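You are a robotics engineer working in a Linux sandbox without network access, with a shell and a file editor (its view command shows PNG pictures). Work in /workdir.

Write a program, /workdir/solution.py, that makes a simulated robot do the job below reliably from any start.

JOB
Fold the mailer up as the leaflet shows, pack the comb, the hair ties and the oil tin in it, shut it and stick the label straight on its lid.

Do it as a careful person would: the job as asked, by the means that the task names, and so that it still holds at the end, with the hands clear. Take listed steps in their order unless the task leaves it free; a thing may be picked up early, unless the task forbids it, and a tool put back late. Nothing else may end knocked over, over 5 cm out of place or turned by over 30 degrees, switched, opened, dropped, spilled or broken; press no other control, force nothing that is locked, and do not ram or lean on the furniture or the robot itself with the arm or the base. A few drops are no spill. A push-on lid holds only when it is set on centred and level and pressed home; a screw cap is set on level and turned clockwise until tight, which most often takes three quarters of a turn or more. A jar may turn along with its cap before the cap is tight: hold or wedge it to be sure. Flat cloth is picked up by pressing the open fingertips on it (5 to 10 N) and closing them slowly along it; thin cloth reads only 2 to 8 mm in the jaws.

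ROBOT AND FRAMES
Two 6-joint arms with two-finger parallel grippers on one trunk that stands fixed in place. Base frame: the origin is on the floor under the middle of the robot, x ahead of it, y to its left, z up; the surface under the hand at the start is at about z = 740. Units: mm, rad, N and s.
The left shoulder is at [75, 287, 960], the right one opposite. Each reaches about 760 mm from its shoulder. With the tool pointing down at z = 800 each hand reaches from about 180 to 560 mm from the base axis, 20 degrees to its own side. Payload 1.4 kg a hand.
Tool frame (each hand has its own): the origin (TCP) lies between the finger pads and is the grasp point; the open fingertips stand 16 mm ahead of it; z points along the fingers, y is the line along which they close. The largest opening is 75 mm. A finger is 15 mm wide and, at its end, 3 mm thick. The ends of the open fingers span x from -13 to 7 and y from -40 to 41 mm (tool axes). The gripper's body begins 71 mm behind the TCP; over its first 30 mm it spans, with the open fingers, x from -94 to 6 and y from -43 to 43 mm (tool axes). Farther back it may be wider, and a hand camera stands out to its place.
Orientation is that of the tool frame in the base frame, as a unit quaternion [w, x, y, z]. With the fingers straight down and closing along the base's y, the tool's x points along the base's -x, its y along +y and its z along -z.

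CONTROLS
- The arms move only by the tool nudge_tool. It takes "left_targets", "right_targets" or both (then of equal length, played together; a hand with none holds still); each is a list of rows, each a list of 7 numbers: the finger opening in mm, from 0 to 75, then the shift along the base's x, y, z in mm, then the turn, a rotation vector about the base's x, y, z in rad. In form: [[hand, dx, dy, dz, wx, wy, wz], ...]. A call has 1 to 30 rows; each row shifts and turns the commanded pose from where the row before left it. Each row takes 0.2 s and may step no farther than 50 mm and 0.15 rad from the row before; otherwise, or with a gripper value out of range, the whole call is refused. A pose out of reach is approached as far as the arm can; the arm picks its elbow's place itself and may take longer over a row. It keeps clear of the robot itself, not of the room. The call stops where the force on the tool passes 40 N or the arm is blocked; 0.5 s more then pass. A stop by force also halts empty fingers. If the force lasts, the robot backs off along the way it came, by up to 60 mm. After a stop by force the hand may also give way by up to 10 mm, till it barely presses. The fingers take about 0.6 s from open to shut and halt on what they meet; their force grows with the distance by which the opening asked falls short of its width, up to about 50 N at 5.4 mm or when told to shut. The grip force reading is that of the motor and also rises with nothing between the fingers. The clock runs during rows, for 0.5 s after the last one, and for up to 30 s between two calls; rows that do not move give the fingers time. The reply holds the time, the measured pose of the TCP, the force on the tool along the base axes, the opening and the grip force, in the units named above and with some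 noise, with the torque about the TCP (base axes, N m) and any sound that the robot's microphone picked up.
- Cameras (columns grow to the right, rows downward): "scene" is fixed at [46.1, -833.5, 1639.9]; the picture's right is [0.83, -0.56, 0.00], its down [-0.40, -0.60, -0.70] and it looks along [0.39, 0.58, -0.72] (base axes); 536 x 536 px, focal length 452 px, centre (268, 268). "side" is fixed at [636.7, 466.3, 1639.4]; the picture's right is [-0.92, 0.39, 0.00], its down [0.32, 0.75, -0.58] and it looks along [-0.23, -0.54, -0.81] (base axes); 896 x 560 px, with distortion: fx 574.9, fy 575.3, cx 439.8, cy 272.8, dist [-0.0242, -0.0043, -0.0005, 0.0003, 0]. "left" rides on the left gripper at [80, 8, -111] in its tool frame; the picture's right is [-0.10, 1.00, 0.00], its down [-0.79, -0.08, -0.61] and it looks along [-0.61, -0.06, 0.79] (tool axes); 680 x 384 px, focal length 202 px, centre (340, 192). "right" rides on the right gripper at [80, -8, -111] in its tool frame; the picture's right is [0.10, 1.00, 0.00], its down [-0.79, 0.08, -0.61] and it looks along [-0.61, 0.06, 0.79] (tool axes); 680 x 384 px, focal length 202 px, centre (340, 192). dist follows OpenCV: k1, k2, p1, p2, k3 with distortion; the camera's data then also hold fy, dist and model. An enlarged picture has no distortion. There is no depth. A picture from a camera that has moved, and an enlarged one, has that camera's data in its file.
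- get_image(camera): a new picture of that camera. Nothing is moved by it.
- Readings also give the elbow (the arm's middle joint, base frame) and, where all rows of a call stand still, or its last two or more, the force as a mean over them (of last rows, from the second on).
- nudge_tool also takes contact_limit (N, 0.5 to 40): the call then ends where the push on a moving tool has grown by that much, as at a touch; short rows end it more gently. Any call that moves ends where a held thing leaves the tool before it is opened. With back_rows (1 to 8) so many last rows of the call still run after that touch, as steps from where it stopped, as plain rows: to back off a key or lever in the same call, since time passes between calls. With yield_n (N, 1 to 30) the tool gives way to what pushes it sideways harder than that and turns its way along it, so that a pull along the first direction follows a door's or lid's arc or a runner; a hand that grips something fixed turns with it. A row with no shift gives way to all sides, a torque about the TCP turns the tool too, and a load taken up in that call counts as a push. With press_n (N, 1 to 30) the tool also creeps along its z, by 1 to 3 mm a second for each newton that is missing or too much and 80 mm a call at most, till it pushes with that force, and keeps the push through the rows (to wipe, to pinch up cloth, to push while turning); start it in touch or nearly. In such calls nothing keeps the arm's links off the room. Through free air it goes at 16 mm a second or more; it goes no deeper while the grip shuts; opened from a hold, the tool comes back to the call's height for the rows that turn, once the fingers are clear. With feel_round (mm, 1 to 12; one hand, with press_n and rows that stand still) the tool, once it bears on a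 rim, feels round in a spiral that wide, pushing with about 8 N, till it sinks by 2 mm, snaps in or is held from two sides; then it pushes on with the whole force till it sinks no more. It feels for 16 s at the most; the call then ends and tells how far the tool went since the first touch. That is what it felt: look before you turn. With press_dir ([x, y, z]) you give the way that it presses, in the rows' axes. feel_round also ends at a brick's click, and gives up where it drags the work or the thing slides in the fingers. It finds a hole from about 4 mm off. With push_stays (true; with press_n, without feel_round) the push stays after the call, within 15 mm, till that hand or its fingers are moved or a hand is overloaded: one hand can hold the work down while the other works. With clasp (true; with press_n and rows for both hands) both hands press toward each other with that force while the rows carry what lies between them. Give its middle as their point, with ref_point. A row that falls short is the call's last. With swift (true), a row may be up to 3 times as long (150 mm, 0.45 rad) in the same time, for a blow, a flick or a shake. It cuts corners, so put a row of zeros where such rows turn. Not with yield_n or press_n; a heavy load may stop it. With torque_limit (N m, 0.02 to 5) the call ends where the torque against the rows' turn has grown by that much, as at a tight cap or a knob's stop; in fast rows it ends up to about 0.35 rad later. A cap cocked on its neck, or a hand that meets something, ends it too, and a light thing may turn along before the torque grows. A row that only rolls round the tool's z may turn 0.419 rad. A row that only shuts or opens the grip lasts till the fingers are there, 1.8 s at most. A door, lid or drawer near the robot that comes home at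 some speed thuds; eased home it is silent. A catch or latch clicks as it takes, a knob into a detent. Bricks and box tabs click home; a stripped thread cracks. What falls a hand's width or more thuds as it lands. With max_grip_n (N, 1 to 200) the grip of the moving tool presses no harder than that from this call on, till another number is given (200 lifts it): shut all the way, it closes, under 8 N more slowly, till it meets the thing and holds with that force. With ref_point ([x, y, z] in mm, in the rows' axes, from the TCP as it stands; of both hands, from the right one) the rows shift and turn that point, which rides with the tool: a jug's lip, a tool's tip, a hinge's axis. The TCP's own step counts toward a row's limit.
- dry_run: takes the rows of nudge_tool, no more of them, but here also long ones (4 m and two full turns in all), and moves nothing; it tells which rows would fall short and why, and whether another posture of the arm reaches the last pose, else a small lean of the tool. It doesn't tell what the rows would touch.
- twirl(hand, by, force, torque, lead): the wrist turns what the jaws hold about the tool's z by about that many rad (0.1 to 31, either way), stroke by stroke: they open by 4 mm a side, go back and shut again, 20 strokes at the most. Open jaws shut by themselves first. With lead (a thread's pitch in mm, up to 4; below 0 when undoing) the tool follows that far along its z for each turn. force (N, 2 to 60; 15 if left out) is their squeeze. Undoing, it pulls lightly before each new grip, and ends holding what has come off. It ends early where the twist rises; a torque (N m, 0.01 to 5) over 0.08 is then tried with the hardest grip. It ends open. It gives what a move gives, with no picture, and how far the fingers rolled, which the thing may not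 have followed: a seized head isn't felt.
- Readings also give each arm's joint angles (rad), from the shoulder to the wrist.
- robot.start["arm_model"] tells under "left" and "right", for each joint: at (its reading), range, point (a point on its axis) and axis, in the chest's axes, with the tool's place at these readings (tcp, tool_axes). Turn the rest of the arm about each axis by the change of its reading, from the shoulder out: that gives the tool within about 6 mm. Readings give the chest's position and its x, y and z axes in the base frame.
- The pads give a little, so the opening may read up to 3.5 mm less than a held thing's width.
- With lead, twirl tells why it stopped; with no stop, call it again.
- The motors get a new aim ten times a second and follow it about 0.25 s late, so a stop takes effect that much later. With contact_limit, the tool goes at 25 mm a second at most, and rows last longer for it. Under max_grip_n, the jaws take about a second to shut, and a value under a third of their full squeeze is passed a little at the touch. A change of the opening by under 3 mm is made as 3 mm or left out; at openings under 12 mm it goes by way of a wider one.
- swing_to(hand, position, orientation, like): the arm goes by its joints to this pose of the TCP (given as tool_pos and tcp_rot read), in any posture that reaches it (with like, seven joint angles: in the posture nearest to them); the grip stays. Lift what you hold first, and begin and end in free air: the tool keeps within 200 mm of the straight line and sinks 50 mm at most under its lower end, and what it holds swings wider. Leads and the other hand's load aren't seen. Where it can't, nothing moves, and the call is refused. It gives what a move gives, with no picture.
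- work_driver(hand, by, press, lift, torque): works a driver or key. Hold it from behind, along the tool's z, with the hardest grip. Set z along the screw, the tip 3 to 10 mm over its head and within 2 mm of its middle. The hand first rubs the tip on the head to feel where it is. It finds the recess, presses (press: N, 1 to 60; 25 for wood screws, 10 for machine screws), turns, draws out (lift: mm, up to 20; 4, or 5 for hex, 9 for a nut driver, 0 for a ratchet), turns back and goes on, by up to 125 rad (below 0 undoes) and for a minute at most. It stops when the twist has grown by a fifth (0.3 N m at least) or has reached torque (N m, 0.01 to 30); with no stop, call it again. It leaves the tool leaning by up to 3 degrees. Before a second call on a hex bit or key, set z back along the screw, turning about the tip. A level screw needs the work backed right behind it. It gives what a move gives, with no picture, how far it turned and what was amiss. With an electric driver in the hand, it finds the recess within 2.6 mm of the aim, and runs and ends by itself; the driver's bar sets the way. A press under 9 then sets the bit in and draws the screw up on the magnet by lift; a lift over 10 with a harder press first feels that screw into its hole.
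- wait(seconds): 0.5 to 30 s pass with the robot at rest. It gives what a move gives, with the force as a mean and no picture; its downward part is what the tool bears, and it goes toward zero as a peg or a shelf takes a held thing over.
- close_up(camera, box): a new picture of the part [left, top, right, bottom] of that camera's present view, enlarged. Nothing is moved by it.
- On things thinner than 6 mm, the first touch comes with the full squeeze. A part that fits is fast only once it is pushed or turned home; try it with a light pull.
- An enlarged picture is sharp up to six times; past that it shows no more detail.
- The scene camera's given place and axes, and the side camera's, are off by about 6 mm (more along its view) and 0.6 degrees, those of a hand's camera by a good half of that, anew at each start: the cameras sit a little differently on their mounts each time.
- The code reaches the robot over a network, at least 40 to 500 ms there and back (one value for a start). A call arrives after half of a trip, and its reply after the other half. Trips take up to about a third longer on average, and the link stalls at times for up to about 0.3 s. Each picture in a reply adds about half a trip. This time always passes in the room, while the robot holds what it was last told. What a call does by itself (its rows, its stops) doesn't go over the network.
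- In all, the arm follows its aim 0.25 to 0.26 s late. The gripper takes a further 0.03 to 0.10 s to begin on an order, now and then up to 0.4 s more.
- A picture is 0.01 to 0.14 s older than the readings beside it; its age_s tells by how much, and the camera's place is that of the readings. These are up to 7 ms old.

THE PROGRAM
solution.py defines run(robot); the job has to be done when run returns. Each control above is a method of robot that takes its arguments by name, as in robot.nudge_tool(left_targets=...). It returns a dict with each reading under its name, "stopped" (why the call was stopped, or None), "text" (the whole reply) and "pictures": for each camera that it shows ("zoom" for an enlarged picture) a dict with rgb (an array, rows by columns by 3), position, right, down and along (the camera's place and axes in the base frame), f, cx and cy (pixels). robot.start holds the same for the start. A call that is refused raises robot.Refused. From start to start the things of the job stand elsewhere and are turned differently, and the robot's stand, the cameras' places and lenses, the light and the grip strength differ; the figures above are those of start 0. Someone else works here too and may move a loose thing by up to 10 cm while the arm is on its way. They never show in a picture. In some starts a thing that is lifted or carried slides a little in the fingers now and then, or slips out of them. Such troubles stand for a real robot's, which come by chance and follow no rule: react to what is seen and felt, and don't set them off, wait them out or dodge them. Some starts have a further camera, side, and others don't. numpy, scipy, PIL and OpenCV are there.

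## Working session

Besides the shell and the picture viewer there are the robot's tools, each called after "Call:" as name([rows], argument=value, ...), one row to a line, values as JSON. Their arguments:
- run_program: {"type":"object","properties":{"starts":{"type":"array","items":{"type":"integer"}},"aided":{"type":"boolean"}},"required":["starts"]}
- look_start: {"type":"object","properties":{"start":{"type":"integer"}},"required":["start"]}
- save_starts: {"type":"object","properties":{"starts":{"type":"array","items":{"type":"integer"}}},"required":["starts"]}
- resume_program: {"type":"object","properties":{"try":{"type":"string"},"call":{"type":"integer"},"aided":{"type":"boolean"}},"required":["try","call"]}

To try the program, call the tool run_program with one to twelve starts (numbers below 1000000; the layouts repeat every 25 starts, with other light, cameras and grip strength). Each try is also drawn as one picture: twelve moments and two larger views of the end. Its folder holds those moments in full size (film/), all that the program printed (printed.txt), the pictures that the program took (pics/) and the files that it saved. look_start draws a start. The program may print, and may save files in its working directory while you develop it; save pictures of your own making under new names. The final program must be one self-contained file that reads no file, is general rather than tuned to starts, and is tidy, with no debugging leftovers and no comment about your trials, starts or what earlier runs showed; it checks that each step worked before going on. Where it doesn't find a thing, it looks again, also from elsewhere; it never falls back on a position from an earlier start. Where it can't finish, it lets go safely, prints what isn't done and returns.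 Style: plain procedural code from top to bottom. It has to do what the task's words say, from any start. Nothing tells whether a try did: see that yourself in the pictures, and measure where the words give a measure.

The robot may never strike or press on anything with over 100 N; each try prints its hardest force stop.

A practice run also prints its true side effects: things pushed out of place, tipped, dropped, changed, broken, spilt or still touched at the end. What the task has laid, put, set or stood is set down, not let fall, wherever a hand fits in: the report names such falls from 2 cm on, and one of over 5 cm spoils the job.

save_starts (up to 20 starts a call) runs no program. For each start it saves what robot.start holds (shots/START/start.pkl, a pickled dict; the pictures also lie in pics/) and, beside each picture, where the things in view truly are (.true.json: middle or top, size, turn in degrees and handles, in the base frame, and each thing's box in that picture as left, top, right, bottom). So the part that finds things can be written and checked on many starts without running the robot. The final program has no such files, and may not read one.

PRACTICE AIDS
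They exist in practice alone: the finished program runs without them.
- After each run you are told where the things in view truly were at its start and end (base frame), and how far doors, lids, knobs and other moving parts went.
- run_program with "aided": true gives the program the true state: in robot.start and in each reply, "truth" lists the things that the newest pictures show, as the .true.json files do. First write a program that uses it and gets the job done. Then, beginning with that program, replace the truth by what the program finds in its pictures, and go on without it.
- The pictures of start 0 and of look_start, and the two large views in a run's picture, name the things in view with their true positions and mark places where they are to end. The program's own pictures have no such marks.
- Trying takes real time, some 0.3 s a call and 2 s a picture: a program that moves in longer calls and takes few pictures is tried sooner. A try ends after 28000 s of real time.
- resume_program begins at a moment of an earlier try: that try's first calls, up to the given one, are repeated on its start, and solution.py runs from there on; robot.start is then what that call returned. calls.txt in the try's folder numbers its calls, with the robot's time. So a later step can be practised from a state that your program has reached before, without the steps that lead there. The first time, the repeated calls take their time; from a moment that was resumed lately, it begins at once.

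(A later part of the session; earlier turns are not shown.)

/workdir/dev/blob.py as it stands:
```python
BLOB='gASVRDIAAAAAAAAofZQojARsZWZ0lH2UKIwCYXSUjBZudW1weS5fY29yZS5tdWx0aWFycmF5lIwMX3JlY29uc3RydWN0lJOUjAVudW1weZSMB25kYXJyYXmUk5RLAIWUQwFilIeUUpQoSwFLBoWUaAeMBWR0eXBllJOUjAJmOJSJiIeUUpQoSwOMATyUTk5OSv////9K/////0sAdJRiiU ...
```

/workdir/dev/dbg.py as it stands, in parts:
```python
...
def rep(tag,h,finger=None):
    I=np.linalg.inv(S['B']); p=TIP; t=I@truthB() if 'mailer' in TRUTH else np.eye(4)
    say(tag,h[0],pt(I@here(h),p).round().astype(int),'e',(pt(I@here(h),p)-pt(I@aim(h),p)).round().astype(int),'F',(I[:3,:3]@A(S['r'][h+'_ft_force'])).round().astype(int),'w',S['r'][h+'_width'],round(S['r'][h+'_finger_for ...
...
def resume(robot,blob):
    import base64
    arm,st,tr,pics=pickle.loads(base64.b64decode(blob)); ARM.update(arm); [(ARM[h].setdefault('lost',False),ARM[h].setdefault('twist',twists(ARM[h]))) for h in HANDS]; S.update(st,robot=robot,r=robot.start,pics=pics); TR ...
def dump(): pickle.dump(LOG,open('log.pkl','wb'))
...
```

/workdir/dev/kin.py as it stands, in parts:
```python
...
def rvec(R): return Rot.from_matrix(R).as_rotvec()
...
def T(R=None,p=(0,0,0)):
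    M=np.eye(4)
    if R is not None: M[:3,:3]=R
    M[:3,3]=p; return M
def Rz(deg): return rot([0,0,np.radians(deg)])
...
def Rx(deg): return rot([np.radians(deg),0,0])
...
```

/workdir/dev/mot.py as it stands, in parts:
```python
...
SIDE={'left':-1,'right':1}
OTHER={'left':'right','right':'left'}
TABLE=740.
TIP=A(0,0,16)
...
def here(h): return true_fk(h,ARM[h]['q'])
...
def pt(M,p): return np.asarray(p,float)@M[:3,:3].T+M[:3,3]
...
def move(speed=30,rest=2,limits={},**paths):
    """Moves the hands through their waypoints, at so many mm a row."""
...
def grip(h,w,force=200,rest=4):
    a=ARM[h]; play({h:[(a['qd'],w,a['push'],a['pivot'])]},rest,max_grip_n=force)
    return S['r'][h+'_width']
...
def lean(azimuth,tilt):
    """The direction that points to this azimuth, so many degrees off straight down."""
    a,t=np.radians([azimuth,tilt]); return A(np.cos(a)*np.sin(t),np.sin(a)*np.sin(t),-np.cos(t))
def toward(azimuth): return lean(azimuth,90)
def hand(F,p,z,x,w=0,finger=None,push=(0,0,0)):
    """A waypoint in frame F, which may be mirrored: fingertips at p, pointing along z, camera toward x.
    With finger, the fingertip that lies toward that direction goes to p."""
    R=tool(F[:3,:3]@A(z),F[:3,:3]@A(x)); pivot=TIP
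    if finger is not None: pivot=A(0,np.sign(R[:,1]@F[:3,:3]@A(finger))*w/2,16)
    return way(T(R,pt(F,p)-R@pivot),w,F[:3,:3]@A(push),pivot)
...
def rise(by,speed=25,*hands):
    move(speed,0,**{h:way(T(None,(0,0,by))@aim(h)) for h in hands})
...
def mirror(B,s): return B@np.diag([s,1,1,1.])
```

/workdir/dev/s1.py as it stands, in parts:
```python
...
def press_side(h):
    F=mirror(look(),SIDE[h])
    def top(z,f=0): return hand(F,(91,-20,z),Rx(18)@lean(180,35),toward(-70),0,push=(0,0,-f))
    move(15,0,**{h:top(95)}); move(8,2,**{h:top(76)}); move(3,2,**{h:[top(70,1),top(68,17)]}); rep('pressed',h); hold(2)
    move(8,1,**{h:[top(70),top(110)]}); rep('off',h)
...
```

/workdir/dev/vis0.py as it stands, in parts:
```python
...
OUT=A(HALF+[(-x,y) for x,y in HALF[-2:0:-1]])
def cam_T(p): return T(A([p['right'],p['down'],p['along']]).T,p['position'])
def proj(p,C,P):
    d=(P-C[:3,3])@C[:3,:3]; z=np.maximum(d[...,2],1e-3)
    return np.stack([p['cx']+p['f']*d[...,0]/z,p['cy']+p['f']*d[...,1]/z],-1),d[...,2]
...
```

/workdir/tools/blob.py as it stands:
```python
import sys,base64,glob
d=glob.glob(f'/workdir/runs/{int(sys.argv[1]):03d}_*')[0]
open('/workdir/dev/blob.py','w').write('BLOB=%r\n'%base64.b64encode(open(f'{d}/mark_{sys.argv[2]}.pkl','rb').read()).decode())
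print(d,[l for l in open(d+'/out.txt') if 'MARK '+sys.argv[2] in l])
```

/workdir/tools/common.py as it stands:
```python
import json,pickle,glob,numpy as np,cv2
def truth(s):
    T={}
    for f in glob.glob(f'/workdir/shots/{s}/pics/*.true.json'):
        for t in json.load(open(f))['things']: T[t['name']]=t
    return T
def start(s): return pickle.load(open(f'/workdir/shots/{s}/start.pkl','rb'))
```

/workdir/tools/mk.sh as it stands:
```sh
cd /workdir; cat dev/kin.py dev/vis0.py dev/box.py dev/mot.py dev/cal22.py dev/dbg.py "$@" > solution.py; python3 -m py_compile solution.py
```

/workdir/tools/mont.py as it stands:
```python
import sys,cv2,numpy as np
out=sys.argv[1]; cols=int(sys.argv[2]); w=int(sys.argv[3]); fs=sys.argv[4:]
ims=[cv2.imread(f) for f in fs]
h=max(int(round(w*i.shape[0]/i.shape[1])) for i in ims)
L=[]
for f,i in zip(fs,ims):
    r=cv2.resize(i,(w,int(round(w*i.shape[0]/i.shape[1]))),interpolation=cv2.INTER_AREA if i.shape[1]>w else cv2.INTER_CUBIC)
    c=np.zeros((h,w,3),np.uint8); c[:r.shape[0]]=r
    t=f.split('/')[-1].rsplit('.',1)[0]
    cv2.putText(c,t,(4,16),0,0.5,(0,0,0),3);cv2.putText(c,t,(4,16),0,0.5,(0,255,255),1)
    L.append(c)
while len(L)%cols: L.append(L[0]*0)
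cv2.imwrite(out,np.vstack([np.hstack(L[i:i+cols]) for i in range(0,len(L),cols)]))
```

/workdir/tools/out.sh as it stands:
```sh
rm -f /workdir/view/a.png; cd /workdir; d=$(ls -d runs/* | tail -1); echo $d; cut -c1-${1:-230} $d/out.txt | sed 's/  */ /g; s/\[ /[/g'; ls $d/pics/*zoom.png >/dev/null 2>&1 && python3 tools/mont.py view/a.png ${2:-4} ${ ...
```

Call:
resume_program(try="068_start22", call=243, aided=true)

```text
start 22: the program ran to its end; ended at 522 s after 20 calls; force stops 0; side effects: kit box is still touched; kit box left dust is still touched; kit box right inner is still touched; picture: runs/069_start22/film.png
truly, at the start (base frame, mm): mailer middle [313.0, -4.0, 741.0], turned -68.0 degrees; comb middle [619.0, 320.0, 748.0], turned 14.0 degrees; mailer inside top [317.0, -2.0, 743.0], turned -68.0 degrees; hair ties middle [435.0, 397.0, 748.0], turned 43.0 degrees; oil tin middle [360.0, 240.0, 749.0], turned -49.0 degrees; label middle [412.0, -304.0, 815.0], turned -96.0 degrees; mailer front wall middle [228.0, -37.0, 741.0], turned to 0.0 degrees (shut 90.0, open 0.0); mailer left inner wall middle [239.0, 184.0, 741.0], turned to 0.0 degrees (shut 90.0, open 0.0); mailer left back ear middle [352.0, 142.0, 741.0], turned to 0.0 degrees (shut 90.0, open 0.0); mailer left wall top middle [252.0, 152.0, 741.0], turned to 0.0 degrees (shut 90.0, open 0.0); mailer right front ear middle [274.0, -149.0, 741.0], turned to -0.0 degrees (shut 90.0, open 0.0); mailer left outer wall middle [265.0, 118.0, 741.0], turned to -0.0 degrees (shut 90.0, open 0.0); mailer left front ear middle [185.0, 76.0, 741.0], turned to -0.0 degrees (shut 90.0, open 0.0); mailer right outer wall middle [362.0, -125.0, 741.0], turned to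 -0.0 degrees (shut 90.0, open 0.0); mailer left lid wing middle [442.0, 167.0, 741.0], turned to 0.0 degrees (shut 90.0, open 0.0); mailer back wall middle [399.0, 30.0, 741.0], turned to -0.0 degrees (shut 90.0, open 0.0)
truly, at the end (base frame, mm): mailer middle [362.0, 135.0, 741.0], turned -91.0 degrees; comb middle [678.0, 345.0, 748.0], turned 17.0 degrees; mailer inside top [366.0, 135.0, 743.0], turned -91.0 degrees; hair ties middle [334.0, 461.0, 748.0], turned 29.0 degrees; oil tin middle [440.0, 458.0, 749.0], turned -9.0 degrees; label middle [412.0, -304.0, 815.0], turned -96.0 degrees; mailer right front ear middle [325.0, 41.0, 775.0], turned to 89.5 degrees (shut 90.0, open 0.0); mailer left lid wing middle [416.0, 245.0, 864.0], turned to 9.7 degrees (shut 90.0, open 0.0); mailer right outer wall middle [360.0, 37.0, 774.0], turned to 89.8 degrees (shut 90.0, open 0.0); mailer right inner wall middle [361.0, 44.0, 776.0], turned to 103.8 degrees (shut 90.0, open 0.0); mailer right wall top middle [360.0, 40.0, 807.0], turned to 75.4 degrees (shut 90.0, open 0.0); mailer right back ear middle [393.0, 40.0, 772.0], turned to 89.6 degrees (shut 90.0, open 0.0); mailer front wall middle [300.0, 136.0, 774.0], turned to 84.9 degrees (shut 90.0, open 0.0); mailer left back ear middle [428.0, 255.0, 773.0], turned to -12.0 degrees (shut 90.0, open 0.0); mailer lid middle [418.0, 135.0, 864.0], turned to 0.9 degrees (shut 90.0, open 0.0); mailer back wall middle [421.0, 134.0, 774.0], turned to 90.9 degrees (shut 90.0, open 0.0)
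truly, parts that move: mailer front wall turns from 90 (shut) to 0 (open) degrees: 0 at the start, 0 to 143.3 on the way, 84.9 at the end; mailer left inner wall turns from 90 (shut) to 0 (open) degrees: 0 at the start, -0.1 to 0.2 on the way, 0.2 at the end; mailer left back ear turns from 90 (shut) to 0 (open) degrees: 0 at the start, -28 to 0.1 on the way, -12 at the end; mailer left wall top turns from 90 (shut) to 0 (open) degrees: 0 at the start, 0 to 3.5 on the way, 1.3 at the end; mailer right front ear turns from 90 (shut) to 0 (open) degrees: -0 at the start, -14.6 to 147.7 on the way, 89.5 at the end; mailer left outer wall turns from 90 (shut) to 0 (open) degrees: -0 at the start, -0 to 2.5 on the way, 0.6 at the end; mailer left front ear turns from 90 (shut) to 0 (open) degrees: -0 at the start, -14.6 to -0 on the way, -0.8 at the end; mailer right outer wall turns from 90 (shut) to 0 (open) degrees: -0 at the start, -0.1 to 90.4 on the way, 89.8 at the end
```

```bash
cd /workdir; tools/out.sh 170 | sed 's/lbe=[^ ]* //; s/llw=[^ ]* //'
```

```text
runs/069_start22
248/499 nudged l [-119 56 134] e [-1 1 0] F [-1 3 1] w 0.0 44 o [9 1 -8] B [1 -1 0] bw=91 fw=86 rbe=89 rfe=89 riw=68 row=88 rwt=65
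249/501 a r [79 -20 46] e [1 0 -2] F [3 -2 0] w 45.0 1 o [-1 2 -1] B [0 2 2] bw=90 fw=86 rbe=90 rfe=90 riw=67 row=90 rwt=63
249/501 MARK M
250/502 w32 z44 r [82 -20 43] e [-2 0 -1] F [-3 1 -1] w 30.8 1 o [-1 2 -1] B [-6 2 2] fw=85 rbe=89 rfe=89 riw=74 row=88 rwt=70
251/504 w24 z38 r [84 -20 43] e [-4 0 5] F [-2 1 2] w 24.7 1 o [-1 2 -1] B [-8 2 2] fw=85 rbe=89 rfe=89 riw=82 row=88 rwt=71
252/505 w16 z36 r [86 -19 42] e [-6 1 6] F [-3 1 2] w 15.3 2 o [-1 2 -1] B [-10 3 2] fw=85 rbe=90 rfe=89 riw=94 row=89 rwt=74
253/507 squeezed r [85 -19 43] e [-7 1 7] F [-3 0 0] w 8.5 57 o [-1 3 -1] B [-13 5 1] fw=85 lid=2.5 rbe=90 rfe=90 riw=110 row=90 rwt=70
254/509 light r [85 -18 43] e [-10 2 7] F [-4 2 2] w 9.2 10 o [-1 3 -1] B [-13 5 1] fw=85 lid=2.5 rbe=90 rfe=90 riw=110 row=90 rwt=70
255/510 z34 d5 r [85 -19 42] e [-10 1 8] F [-2 0 11] w 9.2 10 o [-1 3 -1] B [-13 5 1] fw=85 lid=2.5 rbe=90 rfe=90 riw=110 row=90 rwt=70
256/511 z31 d10 r [86 -19 40] e [-9 1 9] F [1 -2 17] w 9.4 11 o [-1 3 -1] B [-13 5 1] fw=85 lid=2.5 rbe=90 rfe=90 riw=108 row=90 rwt=72
257/513 z28 d13 r [96 -27 6] e [1 -7 -22] F [-2 1 7] w 9.4 5 o [-1 3 -1] B [-2 2 0] bw=91 fw=85 rbe=90 rfe=90 riw=103 row=90 rwt=77
258/514 z24 d16 r [97 -28 4] e [2 -8 -20] F [-1 0 14] w 9.4 4 o [-1 3 -1] B [-2 2 0] bw=91 fw=85 rbe=90 rfe=90 riw=104 row=90 rwt=77
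259/516 z20 d18 r [96 -28 4] e [1 -8 -16] F [0 1 16] w 9.4 4 o [-1 3 -1] B [-2 2 0] bw=91 fw=85 rbe=90 rfe=90 riw=104 row=90 rwt=77
260/518 z15 d20 r [97 -28 3] e [2 -8 -12] F [-1 -1 21] w 9.4 4 o [-1 3 -1] B [-2 2 0] bw=91 fw=85 rbe=90 rfe=90 riw=104 row=90 rwt=77
262/521 eased r [96 -28 5] e [-1 0 2] F [2 -1 5] w 14.2 0 o [-1 2 -1] B [-1 2 0] bw=91 fw=85 rbe=90 rfe=90 riw=104 row=90 rwt=76
263/522 open r [99 -27 5] e [2 1 3] F [2 -1 6] w 24.1 0 o [-1 3 -1] B [-2 2 0] bw=91 fw=85 rbe=90 rfe=90 riw=104 row=90 rwt=75
```

```bash
cd /workdir; cat > dev/e13.py <<'E'
def steps():
    h='right'; o=OTHER[h]; F=mirror(S['B'],SIDE[h]); R=Rx(24)
    def f(w,z,down=0): return hand(F,(100,-20,z),R@lean(0,0),R@toward(-90),w,(1,0,0),(0,0,-down))
    move(5,1,**{h:f(45,46)}); rep('a',h)
    for w,z in ((32,42),(24,36),(16,34)): move(3,1,**{h:f(w,z)}); rep('w%d z%d'%(w,z),h)
    grip(h,0,200,3); rep('squeezed',h)
    def g(z,down,w): return dict(f(10,z,down),w=w)
    move(3,2,dict(max_grip_n=6),**{h:g(34,0,4)}); rep('light',h)
    for z,down in ((32,4),(30,7),(28,9),(26,11),(24,13),(20,15)):
        move(2,1,dict(max_grip_n=6),**{h:g(z,down,4)}); rep('z%d d%d'%(z,down),h)
        if pt(here(h),TIP)[2]<TABLE+12: break
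    move(3,0,**{h:g(10,0,4)}); grip(h,14,200,2); rep('eased',h); grip(h,30,200,2); rep('open',h); rise(75,15,h); rep('up',h); press_side(h)
def run(robot):
    resume(robot,BLOB); steps(); dump()
E
tools/mk.sh dev/blob.py dev/s1.py dev/s2.py dev/e13.py
```

```text
(no output)
```

Call:
resume_program(try="068_start22", call=243, aided=true)

```text
start 22: the program ran to its end; ended at 528 s after 25 calls; force stops 0; side effects: kit box front is still touched; picture: runs/070_start22/film.png
truly, at the start (base frame, mm): mailer middle [313.0, -4.0, 741.0], turned -68.0 degrees; comb middle [619.0, 320.0, 748.0], turned 14.0 degrees; mailer inside top [317.0, -2.0, 743.0], turned -68.0 degrees; hair ties middle [435.0, 397.0, 748.0], turned 43.0 degrees; oil tin middle [360.0, 240.0, 749.0], turned -49.0 degrees; label middle [412.0, -304.0, 815.0], turned -96.0 degrees; mailer front wall middle [228.0, -37.0, 741.0], turned to 0.0 degrees (shut 90.0, open 0.0); mailer left inner wall middle [239.0, 184.0, 741.0], turned to 0.0 degrees (shut 90.0, open 0.0); mailer left back ear middle [352.0, 142.0, 741.0], turned to 0.0 degrees (shut 90.0, open 0.0); mailer left wall top middle [252.0, 152.0, 741.0], turned to 0.0 degrees (shut 90.0, open 0.0); mailer right front ear middle [274.0, -149.0, 741.0], turned to -0.0 degrees (shut 90.0, open 0.0); mailer left outer wall middle [265.0, 118.0, 741.0], turned to -0.0 degrees (shut 90.0, open 0.0); mailer left front ear middle [185.0, 76.0, 741.0], turned to -0.0 degrees (shut 90.0, open 0.0); mailer right outer wall middle [362.0, -125.0, 741.0], turned to -0.0 degrees (shut 90.0, open 0.0); mailer left lid wing middle [442.0, 167.0, 741.0], turned to 0.0 degrees (shut 90.0, open 0.0); mailer back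 wall middle [399.0, 30.0, 741.0], turned to -0.0 degrees (shut 90.0, open 0.0)
truly, at the end (base frame, mm): mailer middle [361.0, 136.0, 742.0], turned -91.0 degrees; comb middle [678.0, 345.0, 748.0], turned 17.0 degrees; mailer inside top [365.0, 136.0, 743.0], turned -91.0 degrees; hair ties middle [334.0, 461.0, 748.0], turned 29.0 degrees; oil tin middle [440.0, 458.0, 749.0], turned -9.0 degrees; label middle [412.0, -304.0, 815.0], turned -96.0 degrees; mailer right inner wall middle [360.0, 20.0, 811.0], turned to 70.4 degrees (shut 90.0, open 0.0); mailer left front ear middle [302.0, 258.0, 773.0], turned to -0.7 degrees (shut 90.0, open 0.0); mailer front wall middle [301.0, 137.0, 774.0], turned to 87.7 degrees (shut 90.0, open 0.0); mailer right wall top middle [359.0, -7.0, 792.0], turned to 34.1 degrees (shut 90.0, open 0.0); mailer right front ear middle [326.0, 39.0, 774.0], turned to 85.4 degrees (shut 90.0, open 0.0); mailer right outer wall middle [360.0, 15.0, 765.0], turned to 46.8 degrees (shut 90.0, open 0.0); mailer right lid wing middle [432.0, 24.0, 864.0], turned to 1.0 degrees (shut 90.0, open 0.0); mailer right back ear middle [396.0, 40.0, 775.0], turned to 89.1 degrees (shut 90.0, open 0.0); mailer left outer wall middle [363.0, 267.0, 742.0], turned to 0.6 degrees (shut 90.0, open 0.0); mailer left wall top middle [364.0, 303.0, 742.0], turned to 1.2 degrees (shut 90.0, open 0.0)
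truly, parts that move: mailer front wall turns from 90 (shut) to 0 (open) degrees: 0 at the start, 0 to 88.3 on the way, 87.7 at the end; mailer left inner wall turns from 90 (shut) to 0 (open) degrees: 0 at the start, 0 to 0 on the way, 0 at the end; mailer left back ear turns from 90 (shut) to 0 (open) degrees: 0 at the start, 0 to 0 on the way, 0 at the end; mailer left wall top turns from 90 (shut) to 0 (open) degrees: 0 at the start, 0 to 1.3 on the way, 1.2 at the end; mailer right front ear turns from 90 (shut) to 0 (open) degrees: -0 at the start, -0 to 90 on the way, 85.4 at the end; mailer left outer wall turns from 90 (shut) to 0 (open) degrees: -0 at the start, -0 to 0.8 on the way, 0.6 at the end; mailer left front ear turns from 90 (shut) to 0 (open) degrees: -0 at the start, -0.8 to -0 on the way, -0.7 at the end; mailer right outer wall turns from 90 (shut) to 0 (open) degrees: -0 at the start, -0 to 90.5 on the way, 46.8 at the end
```

```bash
cd /workdir; tools/out.sh 170 | sed 's/lbe=[^ ]* //; s/llw=[^ ]* //'
```

```text
runs/070_start22
244/488 a r [80 -22 44] e [3 -2 -2] F [3 -3 2] w 44.8 0 o [-7 -2 -2] B [1 0 0] bw=79 fw=88 low=0.8 rbe=92 rfe=90 riw=68 row=89 rwt=61
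245/489 w32 z42 r [86 -22 44] e [2 -2 2] F [-3 0 1] w 31.1 3 o [-7 -2 -2] B [1 0 0] bw=80 fw=88 low=0.7 rbe=94 rfe=90 riw=81 row=90 rwt=61
246/491 STOPPED stopped in row 3 (right hand): the held thing left the tool; the commanded pose is now the measured one
247/492 STOPPED stopped in row 2 (right hand): the held thing left the tool; the commanded pose is now the measured one
248/494 w24 z36 r [90 -22 42] e [2 -2 6] F [1 -1 5] w 22.9 2 o [-6 -1 -1] B [1 0 0] bw=80 fw=88 low=0.7 rbe=92 rfe=90 riw=97 row=90 rwt=58
249/496 STOPPED stopped in row 3 (right hand): the held thing left the tool; the commanded pose is now the measured one
250/497 w16 z34 r [94 -22 41] e [2 -2 7] F [3 -2 6] w 14.6 3 o [-6 -2 -2] B [0 0 0] fw=88 low=0.7 rbe=90 rfe=90 riw=114 row=90 rwt=54
251/499 squeezed r [97 -22 40] e [5 -2 6] F [4 -3 6] w 8.1 53 o [-6 -2 -1] B [0 0 0] fw=88 low=0.7 rbe=90 rfe=90 riw=123 row=90 rwt=57
252/500 light r [97 -21 41] e [2 -1 7] F [-3 1 4] w 9.4 8 o [-6 -2 -1] B [0 0 0] fw=88 low=0.7 rbe=90 rfe=90 riw=121 row=90 rwt=57
253/501 z32 d4 r [97 -21 40] e [2 -1 8] F [1 -1 8] w 9.2 7 o [-6 -2 -1] B [0 0 0] fw=88 low=0.7 rbe=90 rfe=90 riw=120 row=90 rwt=58
254/503 z30 d7 r [98 -22 32] e [3 -2 2] F [2 -1 11] w 9.4 7 o [-6 -2 -1] B [1 0 0] fw=88 low=0.7 rbe=90 rfe=90 riw=120 row=90 rwt=59
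255/504 z28 d9 r [97 -22 26] e [2 -2 -2] F [1 0 10] w 9.2 7 o [-6 -2 -2] B [1 0 0] bw=82 fw=88 low=0.7 rbe=90 rfe=90 riw=119 row=90 rwt=60
256/505 z26 d11 r [98 -22 19] e [3 -2 -7] F [1 -1 11] w 9.2 7 o [-6 -2 -2] B [1 0 0] bw=82 fw=88 low=0.7 rbe=90 rfe=90 riw=119 row=90 rwt=61
257/507 z24 d13 r [98 -23 13] e [3 -3 -11] F [1 1 12] w 9.4 7 o [-6 -2 -2] B [1 0 0] bw=82 fw=88 low=0.7 rbe=90 rfe=90 riw=119 row=90 rwt=61
258/508 z20 d15 r [98 -23 6] e [3 -3 -14] F [0 1 12] w 9.4 7 o [-6 -2 -2] B [1 0 0] bw=82 fw=88 low=0.7 rbe=90 rfe=90 riw=119 row=90 rwt=61
260/511 eased r [95 -22 6] e [0 -2 -4] F [0 -1 1] w 14.2 1 o [-6 -2 -2] B [1 0 0] bw=82 fw=88 low=0.7 rbe=90 rfe=90 riw=117 row=90 rwt=58
261/513 open r [95 -22 6] e [0 -2 -4] F [1 -1 3] w 30.2 0 o [-6 -2 -2] B [1 0 0] bw=82 fw=88 low=0.7 rbe=90 rfe=90 riw=112 row=90 rwt=55
262/514 up r [92 -20 86] e [-3 0 1] F [0 -1 -2] w 30.2 0 o [-5 -1 -1] B [1 0 0] fw=88 low=0.7 rbe=88 rfe=88 riw=72 row=57 rwt=35
265/521 STOPPED stopped in row 9 (right hand): the arm was blocked; the commanded pose is now the measured one
266/522 pressed r [86 -19 68] e [-5 1 0] F [-3 0 12] w 0.0 44 o [-6 -2 -1] B [0 0 0] fw=88 low=0.7 rbe=107 rfe=87 riw=81 row=56 rwt=37
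268/528 off r [97 -21 107] e [6 -1 -3] F [-1 -1 -2] w 0.0 45 o [-6 -2 -1] B [0 0 0] fw=88 low=0.6 rbe=89 rfe=85 riw=70 row=47 rwt=34
```

```bash
cd /workdir
cat > tools/v1.py <<'E'
import sys; sys.path.insert(0,'/workdir/tools')
exec(open('/workdir/dev/kin.py').read()); exec(open('/workdir/dev/vis0.py').read()); exec(open('/workdir/dev/box.py').read())
L=pickle.load(open('/workdir/runs/068_start22/log.pkl','rb'))
if len(sys.argv)==1:
    for i,e in enumerate(L): print(i,e['where'],[(s['cam'][:2],cv2.imdecode(s['p']['rgb'],1).shape[:2],round(s['p']['f'])) for s in e['shots']],[round(np.degrees(np.linalg.norm(rvec(s['C'][:3,:3].T@s['Cq'][:3,:3]))),1) for s in e['shots']])
else:
    rows=[]
    for i in sys.argv[1:]:
        e=L[int(i)]; row=[]
        for s in e['shots']:
            im=cv2.imdecode(s['p']['rgb'],1)[...,::-1].copy(); k=380/im.shape[0]; im=cv2.resize(im,None,fx=k,fy=k,interpolation=cv2.INTER_AREA)
            row.append(im[:380])
        row=np.hstack(row); rows.append(np.pad(row,((0,0),(0,max(0,2000-row.shape[1])),(0,0)))[:,:2000])
    cv2.imwrite('/workdir/view/a.png',np.vstack(rows))
E
python3 tools/v1.py | cut -c1-200; python3 tools/v1.py 3 9 14 17
```

```text
0 ['steps', 'run'] [('sc', (536, 536), 1140), ('si', (563, 896), 1331), ('le', (384, 680), 315), ('ri', (384, 680), 450)] [np.float64(0.0), np.float64(0.0), np.float64(0.1), np.float64(0.4)]
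1 ['raise_front', 'steps'] [('sc', (536, 536), 1164), ('si', (563, 896), 1302), ('le', (384, 680), 278), ('ri', (384, 680), 510)] [np.float64(0.0), np.float64(0.0), np.float64(0.2), np.float64(0.2)]
2 ['raise_front', 'steps'] [('sc', (536, 536), 1169), ('si', (563, 896), 1302), ('le', (384, 680), 267), ('ri', (384, 680), 506)] [np.float64(0.0), np.float64(0.0), np.float64(0.8), np.float64(0.3)]
3 ['raise_front', 'steps'] [('sc', (536, 536), 1169), ('si', (563, 896), 1302), ('le', (384, 680), 202), ('ri', (384, 680), 508)] [np.float64(0.0), np.float64(0.0), np.float64(0.1), np.float64(0.3)]
4 ['finish_front', 'raise_front'] [('sc', (536, 536), 1214), ('si', (563, 896), 1307), ('le', (384, 680), 202), ('ri', (384, 680), 506)] [np.float64(0.0), np.float64(0.0), np.float64(0.2), np.float64(
5 ['take_wall', 'raise_back'] [('sc', (536, 536), 1286), ('si', (563, 896), 1285), ('le', (384, 680), 292), ('ri', (384, 680), 504)] [np.float64(0.0), np.float64(0.0), np.float64(0.9), np.float64(0.2)
6 ['drag', 'raise_back'] [('sc', (536, 536), 1292), ('si', (563, 896), 1290), ('le', (384, 680), 350), ('ri', (384, 680), 236)] [np.float64(0.0), np.float64(0.0), np.float64(0.2), np.float64(0.3)]
7 ['raise_back', 'steps'] [('sc', (536, 536), 1292), ('si', (563, 896), 1269), ('le', (384, 680), 327), ('ri', (384, 680), 244)] [np.float64(0.0), np.float64(0.0), np.float64(0.2), np.float64(0.2)]
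8 ['raise_back', 'steps'] [('sc', (536, 536), 1274), ('si', (563, 896), 1275), ('le', (384, 680), 202), ('ri', (384, 680), 220)] [np.float64(0.0), np.float64(0.0), np.float64(0.1), np.float64(0.5)]
9 ['raise_back', 'steps'] [('sc', (536, 536), 1268), ('si', (563, 896), 1269), ('le', (384, 680), 202), ('ri', (384, 680), 202)] [np.float64(0.0), np.float64(0.0), np.float64(0.1), np.float64(0.3)]
10 ['finish_back', 'raise_back'] [('sc', (536, 536), 1280), ('si', (563, 896), 1275), ('le', (384, 680), 292), ('ri', (384, 680), 202)] [np.float64(0.0), np.float64(0.0), np.float64(0.2), np.float64(0
11 ['finish_back', 'raise_back'] [('sc', (536, 536), 1274), ('si', (563, 896), 1281), ('le', (384, 680), 297), ('ri', (384, 680), 222)] [np.float64(0.0), np.float64(0.0), np.float64(0.3), np.float64(0
12 ['finish_back', 'raise_back'] [('sc', (536, 536), 1136), ('si', (563, 896), 1160), ('le', (384, 680), 284), ('ri', (384, 680), 214)] [np.float64(0.0), np.float64(0.0), np.float64(0.2), np.float64(0
13 ['take_wall', 'steps'] [('sc', (536, 536), 1136), ('si', (563, 896), 1160), ('le', (384, 680), 229), ('ri', (384, 680), 347)] [np.float64(0.0), np.float64(0.0), np.float64(0.3), np.float64(0.2)]
14 ['drag', 'steps'] [('sc', (536, 536), 1136), ('si', (563, 896), 1160), ('le', (384, 680), 202), ('ri', (384, 680), 349)] [np.float64(0.0), np.float64(0.0), np.float64(0.2), np.float64(0.2)]
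15 ['fold_ear', 'steps'] [('sc', (536, 536), 1421), ('si', (563, 896), 1084), ('le', (384, 680), 202), ('ri', (384, 680), 307)] [np.float64(0.0), np.float64(0.0), np.float64(0.2), np.float64(0.1)]
16 ['drag', 'steps'] [('sc', (536, 536), 1421), ('si', (563, 896), 1065), ('le', (384, 680), 202), ('ri', (384, 680), 304)] [np.float64(0.0), np.float64(0.0), np.float64(0.3), np.float64(0.4)]
17 ['fold_ear', 'steps'] [('sc', (536, 536), 1322), ('si', (563, 896), 1040), ('le', (384, 680), 202), ('ri', (384, 680), 332)] [np.float64(0.0), np.float64(0.0), np.float64(0.2), np.float64(0.2)]
18 ['roll_side', 'steps'] [('sc', (536, 536), 1322), ('si', (563, 896), 1040), ('le', (384, 680), 202), ('ri', (384, 680), 202)] [np.float64(0.0), np.float64(0.0), np.float64(0.1), np.float64(0.4)]
19 ['roll_side', 'steps'] [('sc', (536, 536), 1421), ('si', (563, 896), 1036), ('le', (384, 680), 202), ('ri', (384, 680), 321)] [np.float64(0.0), np.float64(0.0), np.float64(0.1), np.float64(0.2)]
20 ['lock_side', 'roll_side'] [('sc', (536, 536), 1714), ('si', (563, 896), 1036), ('le', (384, 680), 202), ('ri', (384, 680), 220)] [np.float64(0.0), np.float64(0.0), np.float64(1.1), np.float64(0.1)
21 ['lock_side', 'roll_side'] [('sc', (536, 536), 1635), ('si', (563, 896), 1069), ('le', (384, 680), 218), ('ri', (384, 680), 219)] [np.float64(0.0), np.float64(0.0), np.float64(0.3), np.float64(0.1)
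22 ['press_side', 'lock_side'] [('sc', (536, 536), 1607), ('si', (563, 896), 1065), ('le', (384, 680), 214), ('ri', (384, 680), 202)] [np.float64(0.0), np.float64(0.0), np.float64(0.2), np.float64(0.3
23 ['take_wall', 'steps'] [('sc', (536, 536), 1598), ('si', (563, 896), 1084), ('le', (384, 680), 202), ('ri', (384, 680), 209)] [np.float64(0.0), np.float64(0.0), np.float64(0.4), np.float64(0.2)]
24 ['drag', 'steps'] [('sc', (536, 536), 1626), ('si', (563, 896), 1069), ('le', (384, 680), 217), ('ri', (384, 680), 202)] [np.float64(0.0), np.float64(0.0), np.float64(0.2), np.float64(0.3)]
25 ['fold_ear', 'steps'] [('sc', (536, 536), 1466), ('si', (563, 896), 1221), ('le', (384, 680), 275), ('ri', (384, 680), 202)] [np.float64(0.0), np.float64(0.0), np.float64(0.2), np.float64(0.3)]
26 ['drag', 'steps'] [('sc', (536, 536), 1466), ('si', (563, 896), 1221), ('le', (384, 680), 279), ('ri', (384, 680), 202)] [np.float64(0.0), np.float64(0.0), np.float64(0.3), np.float64(0.2)]
27 ['fold_ear', 'steps'] [('sc', (536, 536), 1466), ('si', (563, 896), 1221), ('le', (384, 680), 279), ('ri', (384, 680), 202)] [np.float64(0.0), np.float64(0.0), np.float64(0.3), np.float64(0.1)]
28 ['clear_wing', 'steps'] [('sc', (536, 536), 1450), ('si', (563, 896), 1211), ('le', (384, 680), 243), ('ri', (384, 680), 202)] [np.float64(0.0), np.float64(0.0), np.float64(0.6), np.float64(0.1)]
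29 ['roll_side', 'steps'] [('sc', (536, 536), 1504), ('si', (563, 896), 1206), ('le', (384, 680), 202), ('ri', (384, 680), 202)] [np.float64(0.0), np.float64(0.0), np.float64(0.2), np.float64(0.2)]
```

View /workdir/view/a.png

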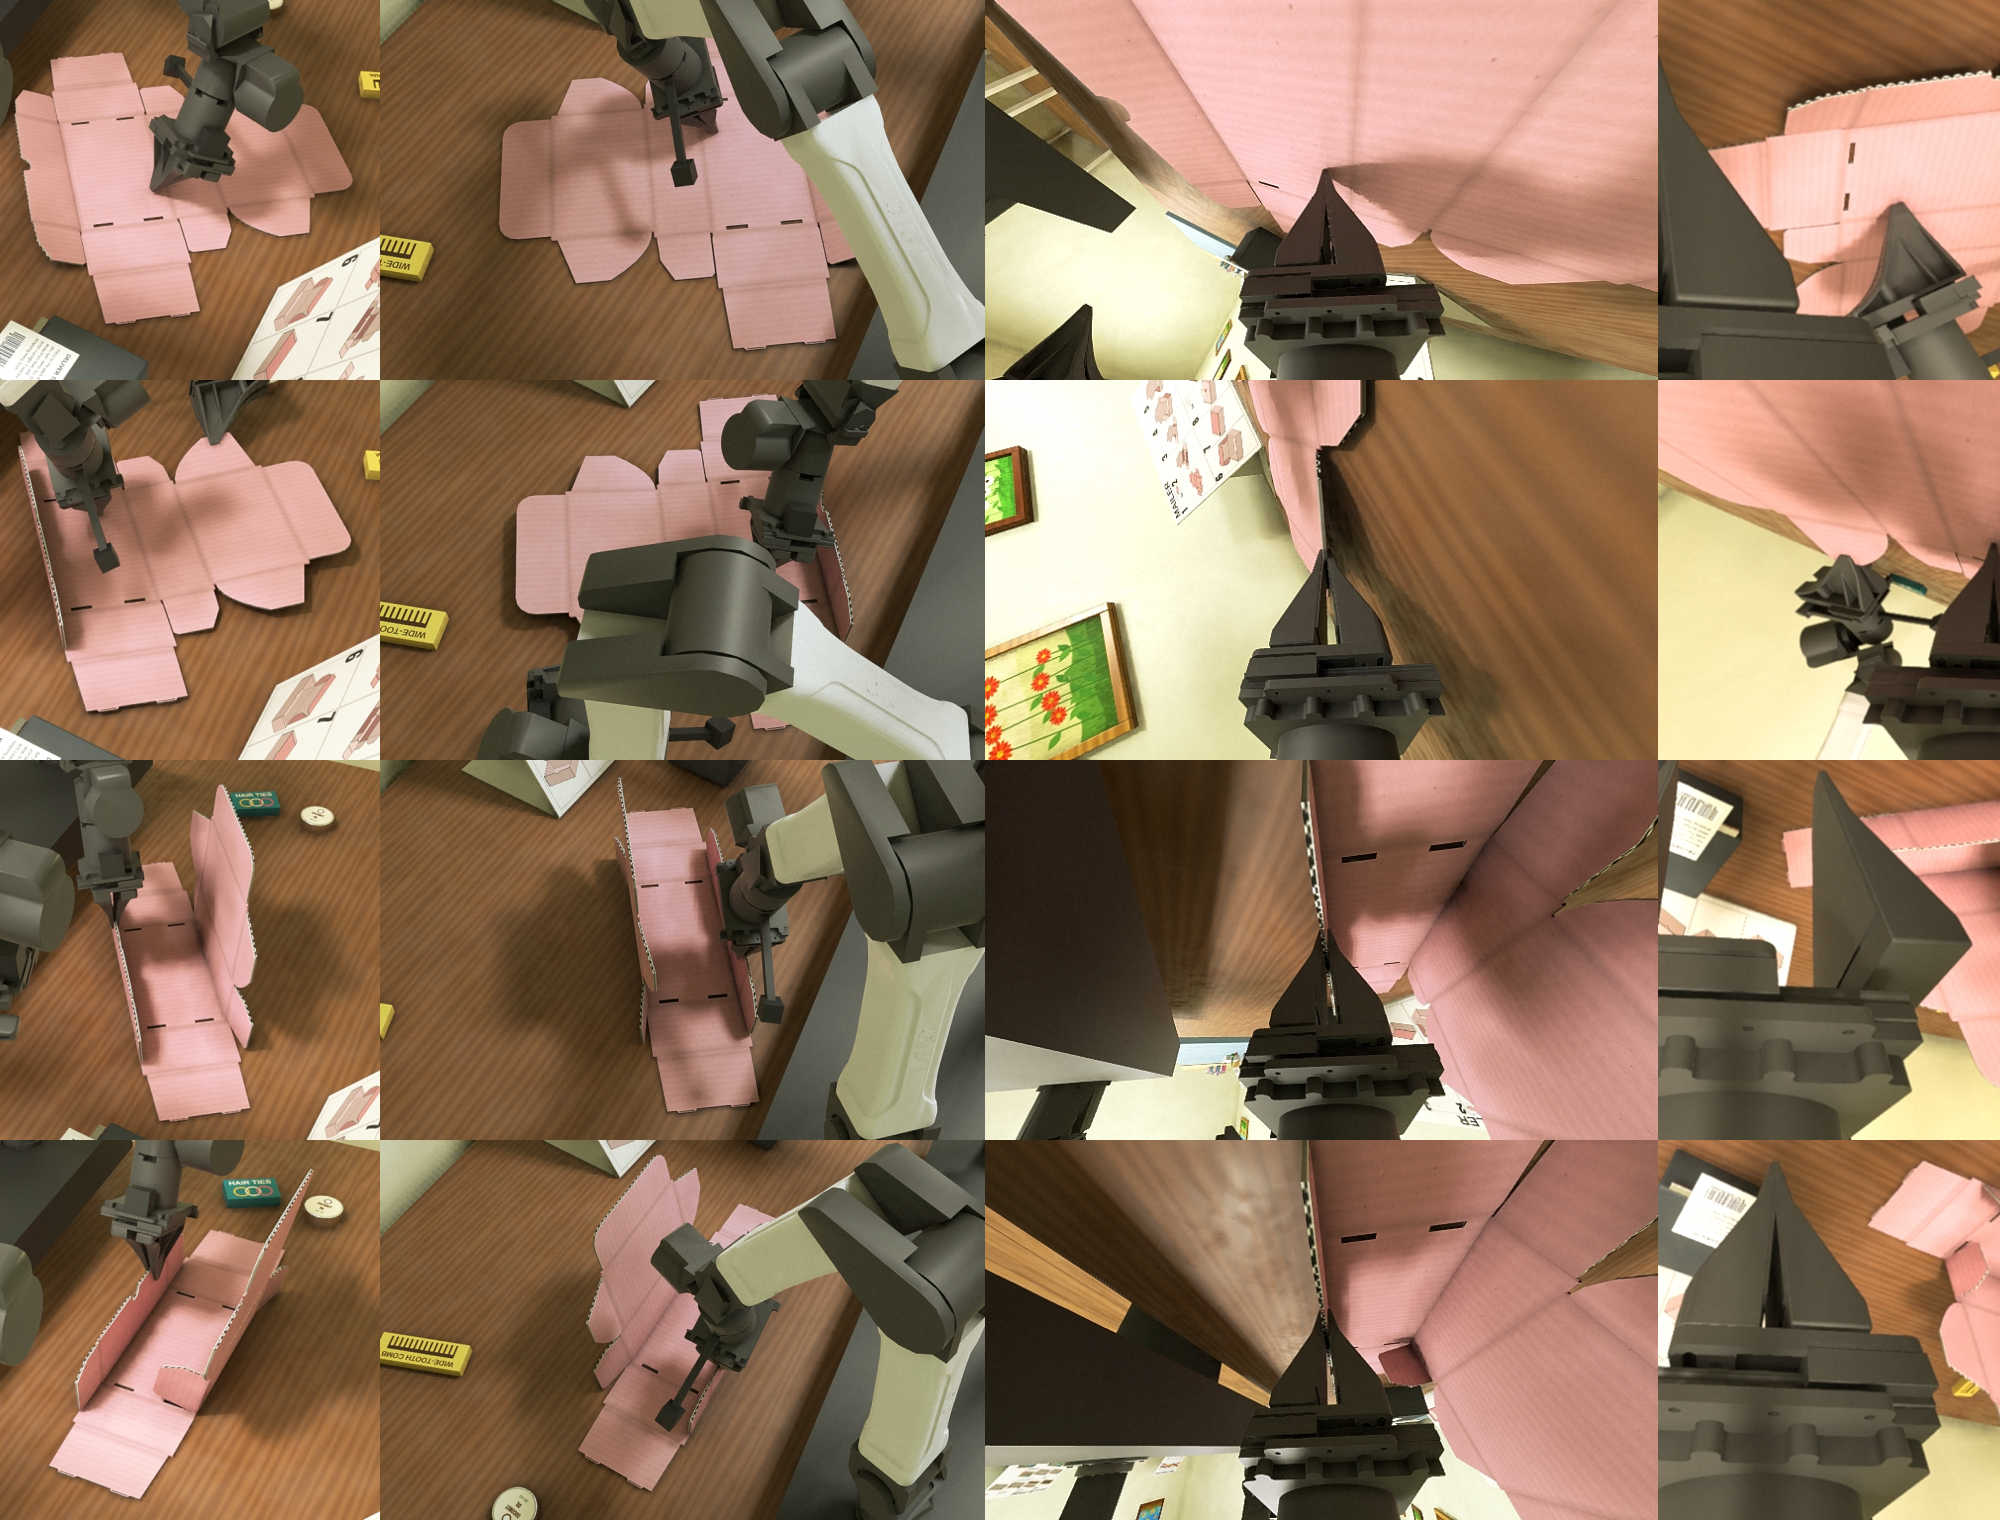

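```bash
cd /workdir; cat > tools/v2.py <<'E'
import sys; sys.path.insert(0,'/workdir/tools')
from common import *
exec(open('/workdir/dev/kin.py').read()); exec(open('/workdir/dev/vis0.py').read()); exec(open('/workdir/dev/box.py').read())
def hs(rgb):
    f=cv2.GaussianBlur(rgb.astype('f4'),(0,0),1); R,G,B=f.transpose(2,0,1)
    return np.degrees(np.arctan2(1.732*(G-B),2*R-G-B)),(f.max(2)-f.min(2))/(f.max(2)+5),f.max(2)
for s in range(25):
    st=start(s); t=truth(s)['mailer']; B=T(Rz(t['yaw']),(*t['centre'][:2],743)); out=''
    for c in ('scene','side','left'):
        p=st['pictures'][c]; H,S_,V=hs(p['rgb']); m=np.zeros(H.shape,'u1'); uv,z=proj(p,cam_T(p),OUT@B[:3,:2].T+B[:3,3]); cv2.fillPoly(m,[np.int32(uv)],1)
        k=np.ones((15,15)) if c!='left' else np.ones((35,35)); a=(cv2.erode(m,k)>0)&(S_>.15)&(abs(H)<40); b=(cv2.dilate(m,k,iterations=3)>cv2.dilate(m,k))&(S_>.15)&(abs(H-20)<25)
        if a.sum()<50: out+='|%58s'%''; continue
        out+='| %3d %3d %3d s%2d v%3d  T %2d %2d %2d s%2d..%2d v%3d '%(*np.percentile(H[a],(5,50,90)),100*np.median(S_[a]),np.median(V[a]),*np.percentile(H[b],(10,50,90)),*100*np.percentile(S_[b],(10,50)),np.median(V[b]))
    print('%2d'%s,out)
L=pickle.load(open('/workdir/runs/068_start22/log.pkl','rb')); rows=[]
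for i in (9,17,22):
    row=[]
    for s in L[i]['shots']:
        H,S_,V=hs(cv2.imdecode(s['p']['rgb'],1)); im=cv2.applyColorMap(np.uint8(np.clip((H+10)*5,0,255)),cv2.COLORMAP_JET); im[S_<.13]=0; k=380/im.shape[0]; row.append(cv2.resize(im,None,fx=k,fy=k,interpolation=cv2.INTER_AREA)[:380])
    row=np.hstack(row); rows.append(np.pad(row,((0,0),(0,max(0,2000-row.shape[1])),(0,0)))[:,:2000])
cv2.imwrite('/workdir/view/a.png',np.vstack(rows))
E
python3 tools/v2.py
```

```text
 0 |   6   9  13 s32 v174  T 26 28 31 s49..54 v107 |   0   7  10 s30 v189  T 25 26 31 s30..40 v124 |   5  12  17 s37 v195  T 25 27 43 s16..53 v125 
 1 |   0   9  13 s29 v212  T 27 28 30 s52..55 v127 |   0   7  11 s29 v180  T 27 29 30 s50..53 v103 |  -5   5  13 s23 v225  T 28 29 32 s36..42 v154 
 2 |   3   9  12 s31 v170  T 27 29 32 s50..53 v106 |   5   9  12 s32 v178  T 27 29 33 s49..53 v111 |   3  10  13 s28 v208  T 27 29 34 s39..48 v132 
 3 | -22   2   7 s23 v179  T 26 28 34 s40..48 v120 |  -7   6  10 s28 v206  T 26 27 31 s41..47 v142 |  -7   3   8 s23 v250  T 26 28 34 s29..42 v184 
 4 |  -2   2   7 s26 v188  T 25 27 30 s49..51 v106 |   5   9  11 s39 v200  T 22 24 30 s21..56 v118 | -11   0   9 s23 v193  T 24 26 33 s35..44 v122 
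 5 |  -5   8  11 s31 v190  T 25 26 32 s50..54 v134 |  -3  10  12 s31 v180  T 27 28 29 s49..52 v126 |   0   4  13 s23 v238  T 27 28 32 s34..46 v189 
 6 |   1   5   9 s30 v179  T 26 28 30 s48..52 v112 |   1   8  12 s32 v188  T 26 29 33 s31..52 v116 |  -9   0  10 s21 v206  T 28 30 34 s37..48 v122 
 7 | -21 -14  -5 s20 v199  T 26 28 32 s29..46 v105 |  -8  -4  -1 s24 v183  T 26 28 29 s44..48 v 95 | -26 -24 -17 s19 v206  T 25 28 30 s29..44 v115 
 8 |   1   8  13 s24 v164  T 31 33 36 s45..48 v103 |   8  11  15 s32 v162  T 29 30 35 s39..52 v103 |   0  10  13 s28 v198  T 28 29 31 s37..49 v133 
 9 | -23 -14   2 s19 v200  T 26 28 33 s22..45 v126 | -18  -2   4 s22 v236  T 27 28 30 s42..45 v142 | -21 -12   4 s19 v197  T 28 29 34 s31..43 v120 
10 |   4   9  11 s30 v214  T 26 28 29 s52..55 v121 |   5  11  13 s33 v199  T 26 27 29 s50..55 v121 |   2  10  14 s31 v214  T 25 26 35 s40..47 v148 
11 | -16 -10   9 s19 v208  T 27 29 35 s48..51 v116 | -12  -3  10 s20 v216  T 28 30 35 s48..51 v116 |  -8   4  13 s22 v197  T 28 30 37 s26..39 v142 
12 |   3   8  12 s27 v194  T 28 29 32 s48..51 v122 |   7  11  15 s31 v199  T 27 28 32 s34..42 v147 |  -2   5  21 s25 v203  T 26 28 32 s39..51 v127 
13 |   5   9  13 s34 v212  T 25 26 42 s24..57 v124 |   5   9  15 s30 v193  T 26 28 30 s51..55 v118 |  13  19  27 s31 v253  T 24 25 39 s29..52 v193 
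14 |   7  12  14 s36 v194  T 25 27 41 s27..58 v125 |   8  11  13 s36 v204  T 25 27 36 s34..56 v121 |  -2  10  14 s26 v208  T 28 30 35 s33..49 v142 
15 |  -2   4  13 s23 v213  T 28 29 35 s51..54 v129 |   1   4  13 s24 v232  T 27 28 35 s34..41 v167 | -13   5  10 s20 v200  T 30 33 38 s34..40 v140 
16 |  -3   8  12 s30 v174  T 27 28 32 s50..54 v106 |  -4   9  13 s27 v224  T 28 30 34 s26..41 v160 |  -2   4  12 s23 v215  T 27 29 34 s37..46 v144 
17 |   2   6  17 s27 v155  T 28 29 34 s44..49 v 99 |   4   7  18 s33 v126  T 25 27 33 s48..54 v 81 |  -2   3   9 s26 v171  T 26 27 29 s47..51 v114 
18 |  -1   4   8 s33 v185  T 23 25 41 s19..54 v112 |  -7   0   5 s23 v144  T 27 30 35 s21..45 v 85 | -13   0  18 s25 v199  T 23 25 30 s40..48 v136 
19 |  -4   8  12 s28 v189  T 27 29 31 s49..52 v122 |   0  10  13 s29 v180  T 29 30 32 s50..53 v115 | -12  -1  10 s17 v238  T 29 31 35 s31..44 v167 
20 |  -3   6  10 s29 v182  T 26 27 33 s48..51 v124 |  -4   8  12 s28 v181  T 27 28 33 s28..36 v140 |  -6   6  16 s28 v181  T 26 27 32 s37..47 v126 
21 |   7  12  15 s32 v201  T 26 28 32 s41..57 v121 |  10  13  17 s30 v177  T 30 31 34 s34..48 v113 |   5  13  17 s32 v193  T 28 29 34 s31..51 v121 
22 |   2  12  15 s30 v225  T 26 28 31 s43..56 v148 |   6  11  17 s29 v188  T 27 28 31 s44..52 v123 |   4  11  15 s29 v232  T 27 28 31 s39..53 v153 
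23 | -13  -8   7 s21 v220  T 25 26 30 s34..43 v141 |  -5   4  10 s27 v171  T 25 27 33 s42..49 v111 | -21 -11   6 s19 v241  T 27 28 33 s29..45 v171 
24 | -25 -11   3 s20 v219  T 26 27 29 s44..47 v133 | -16  -3   6 s21 v202  T 27 28 29 s46..48 v121 | -18  -7   5 s18 v206  T 27 29 34 s25..39 v157 
```

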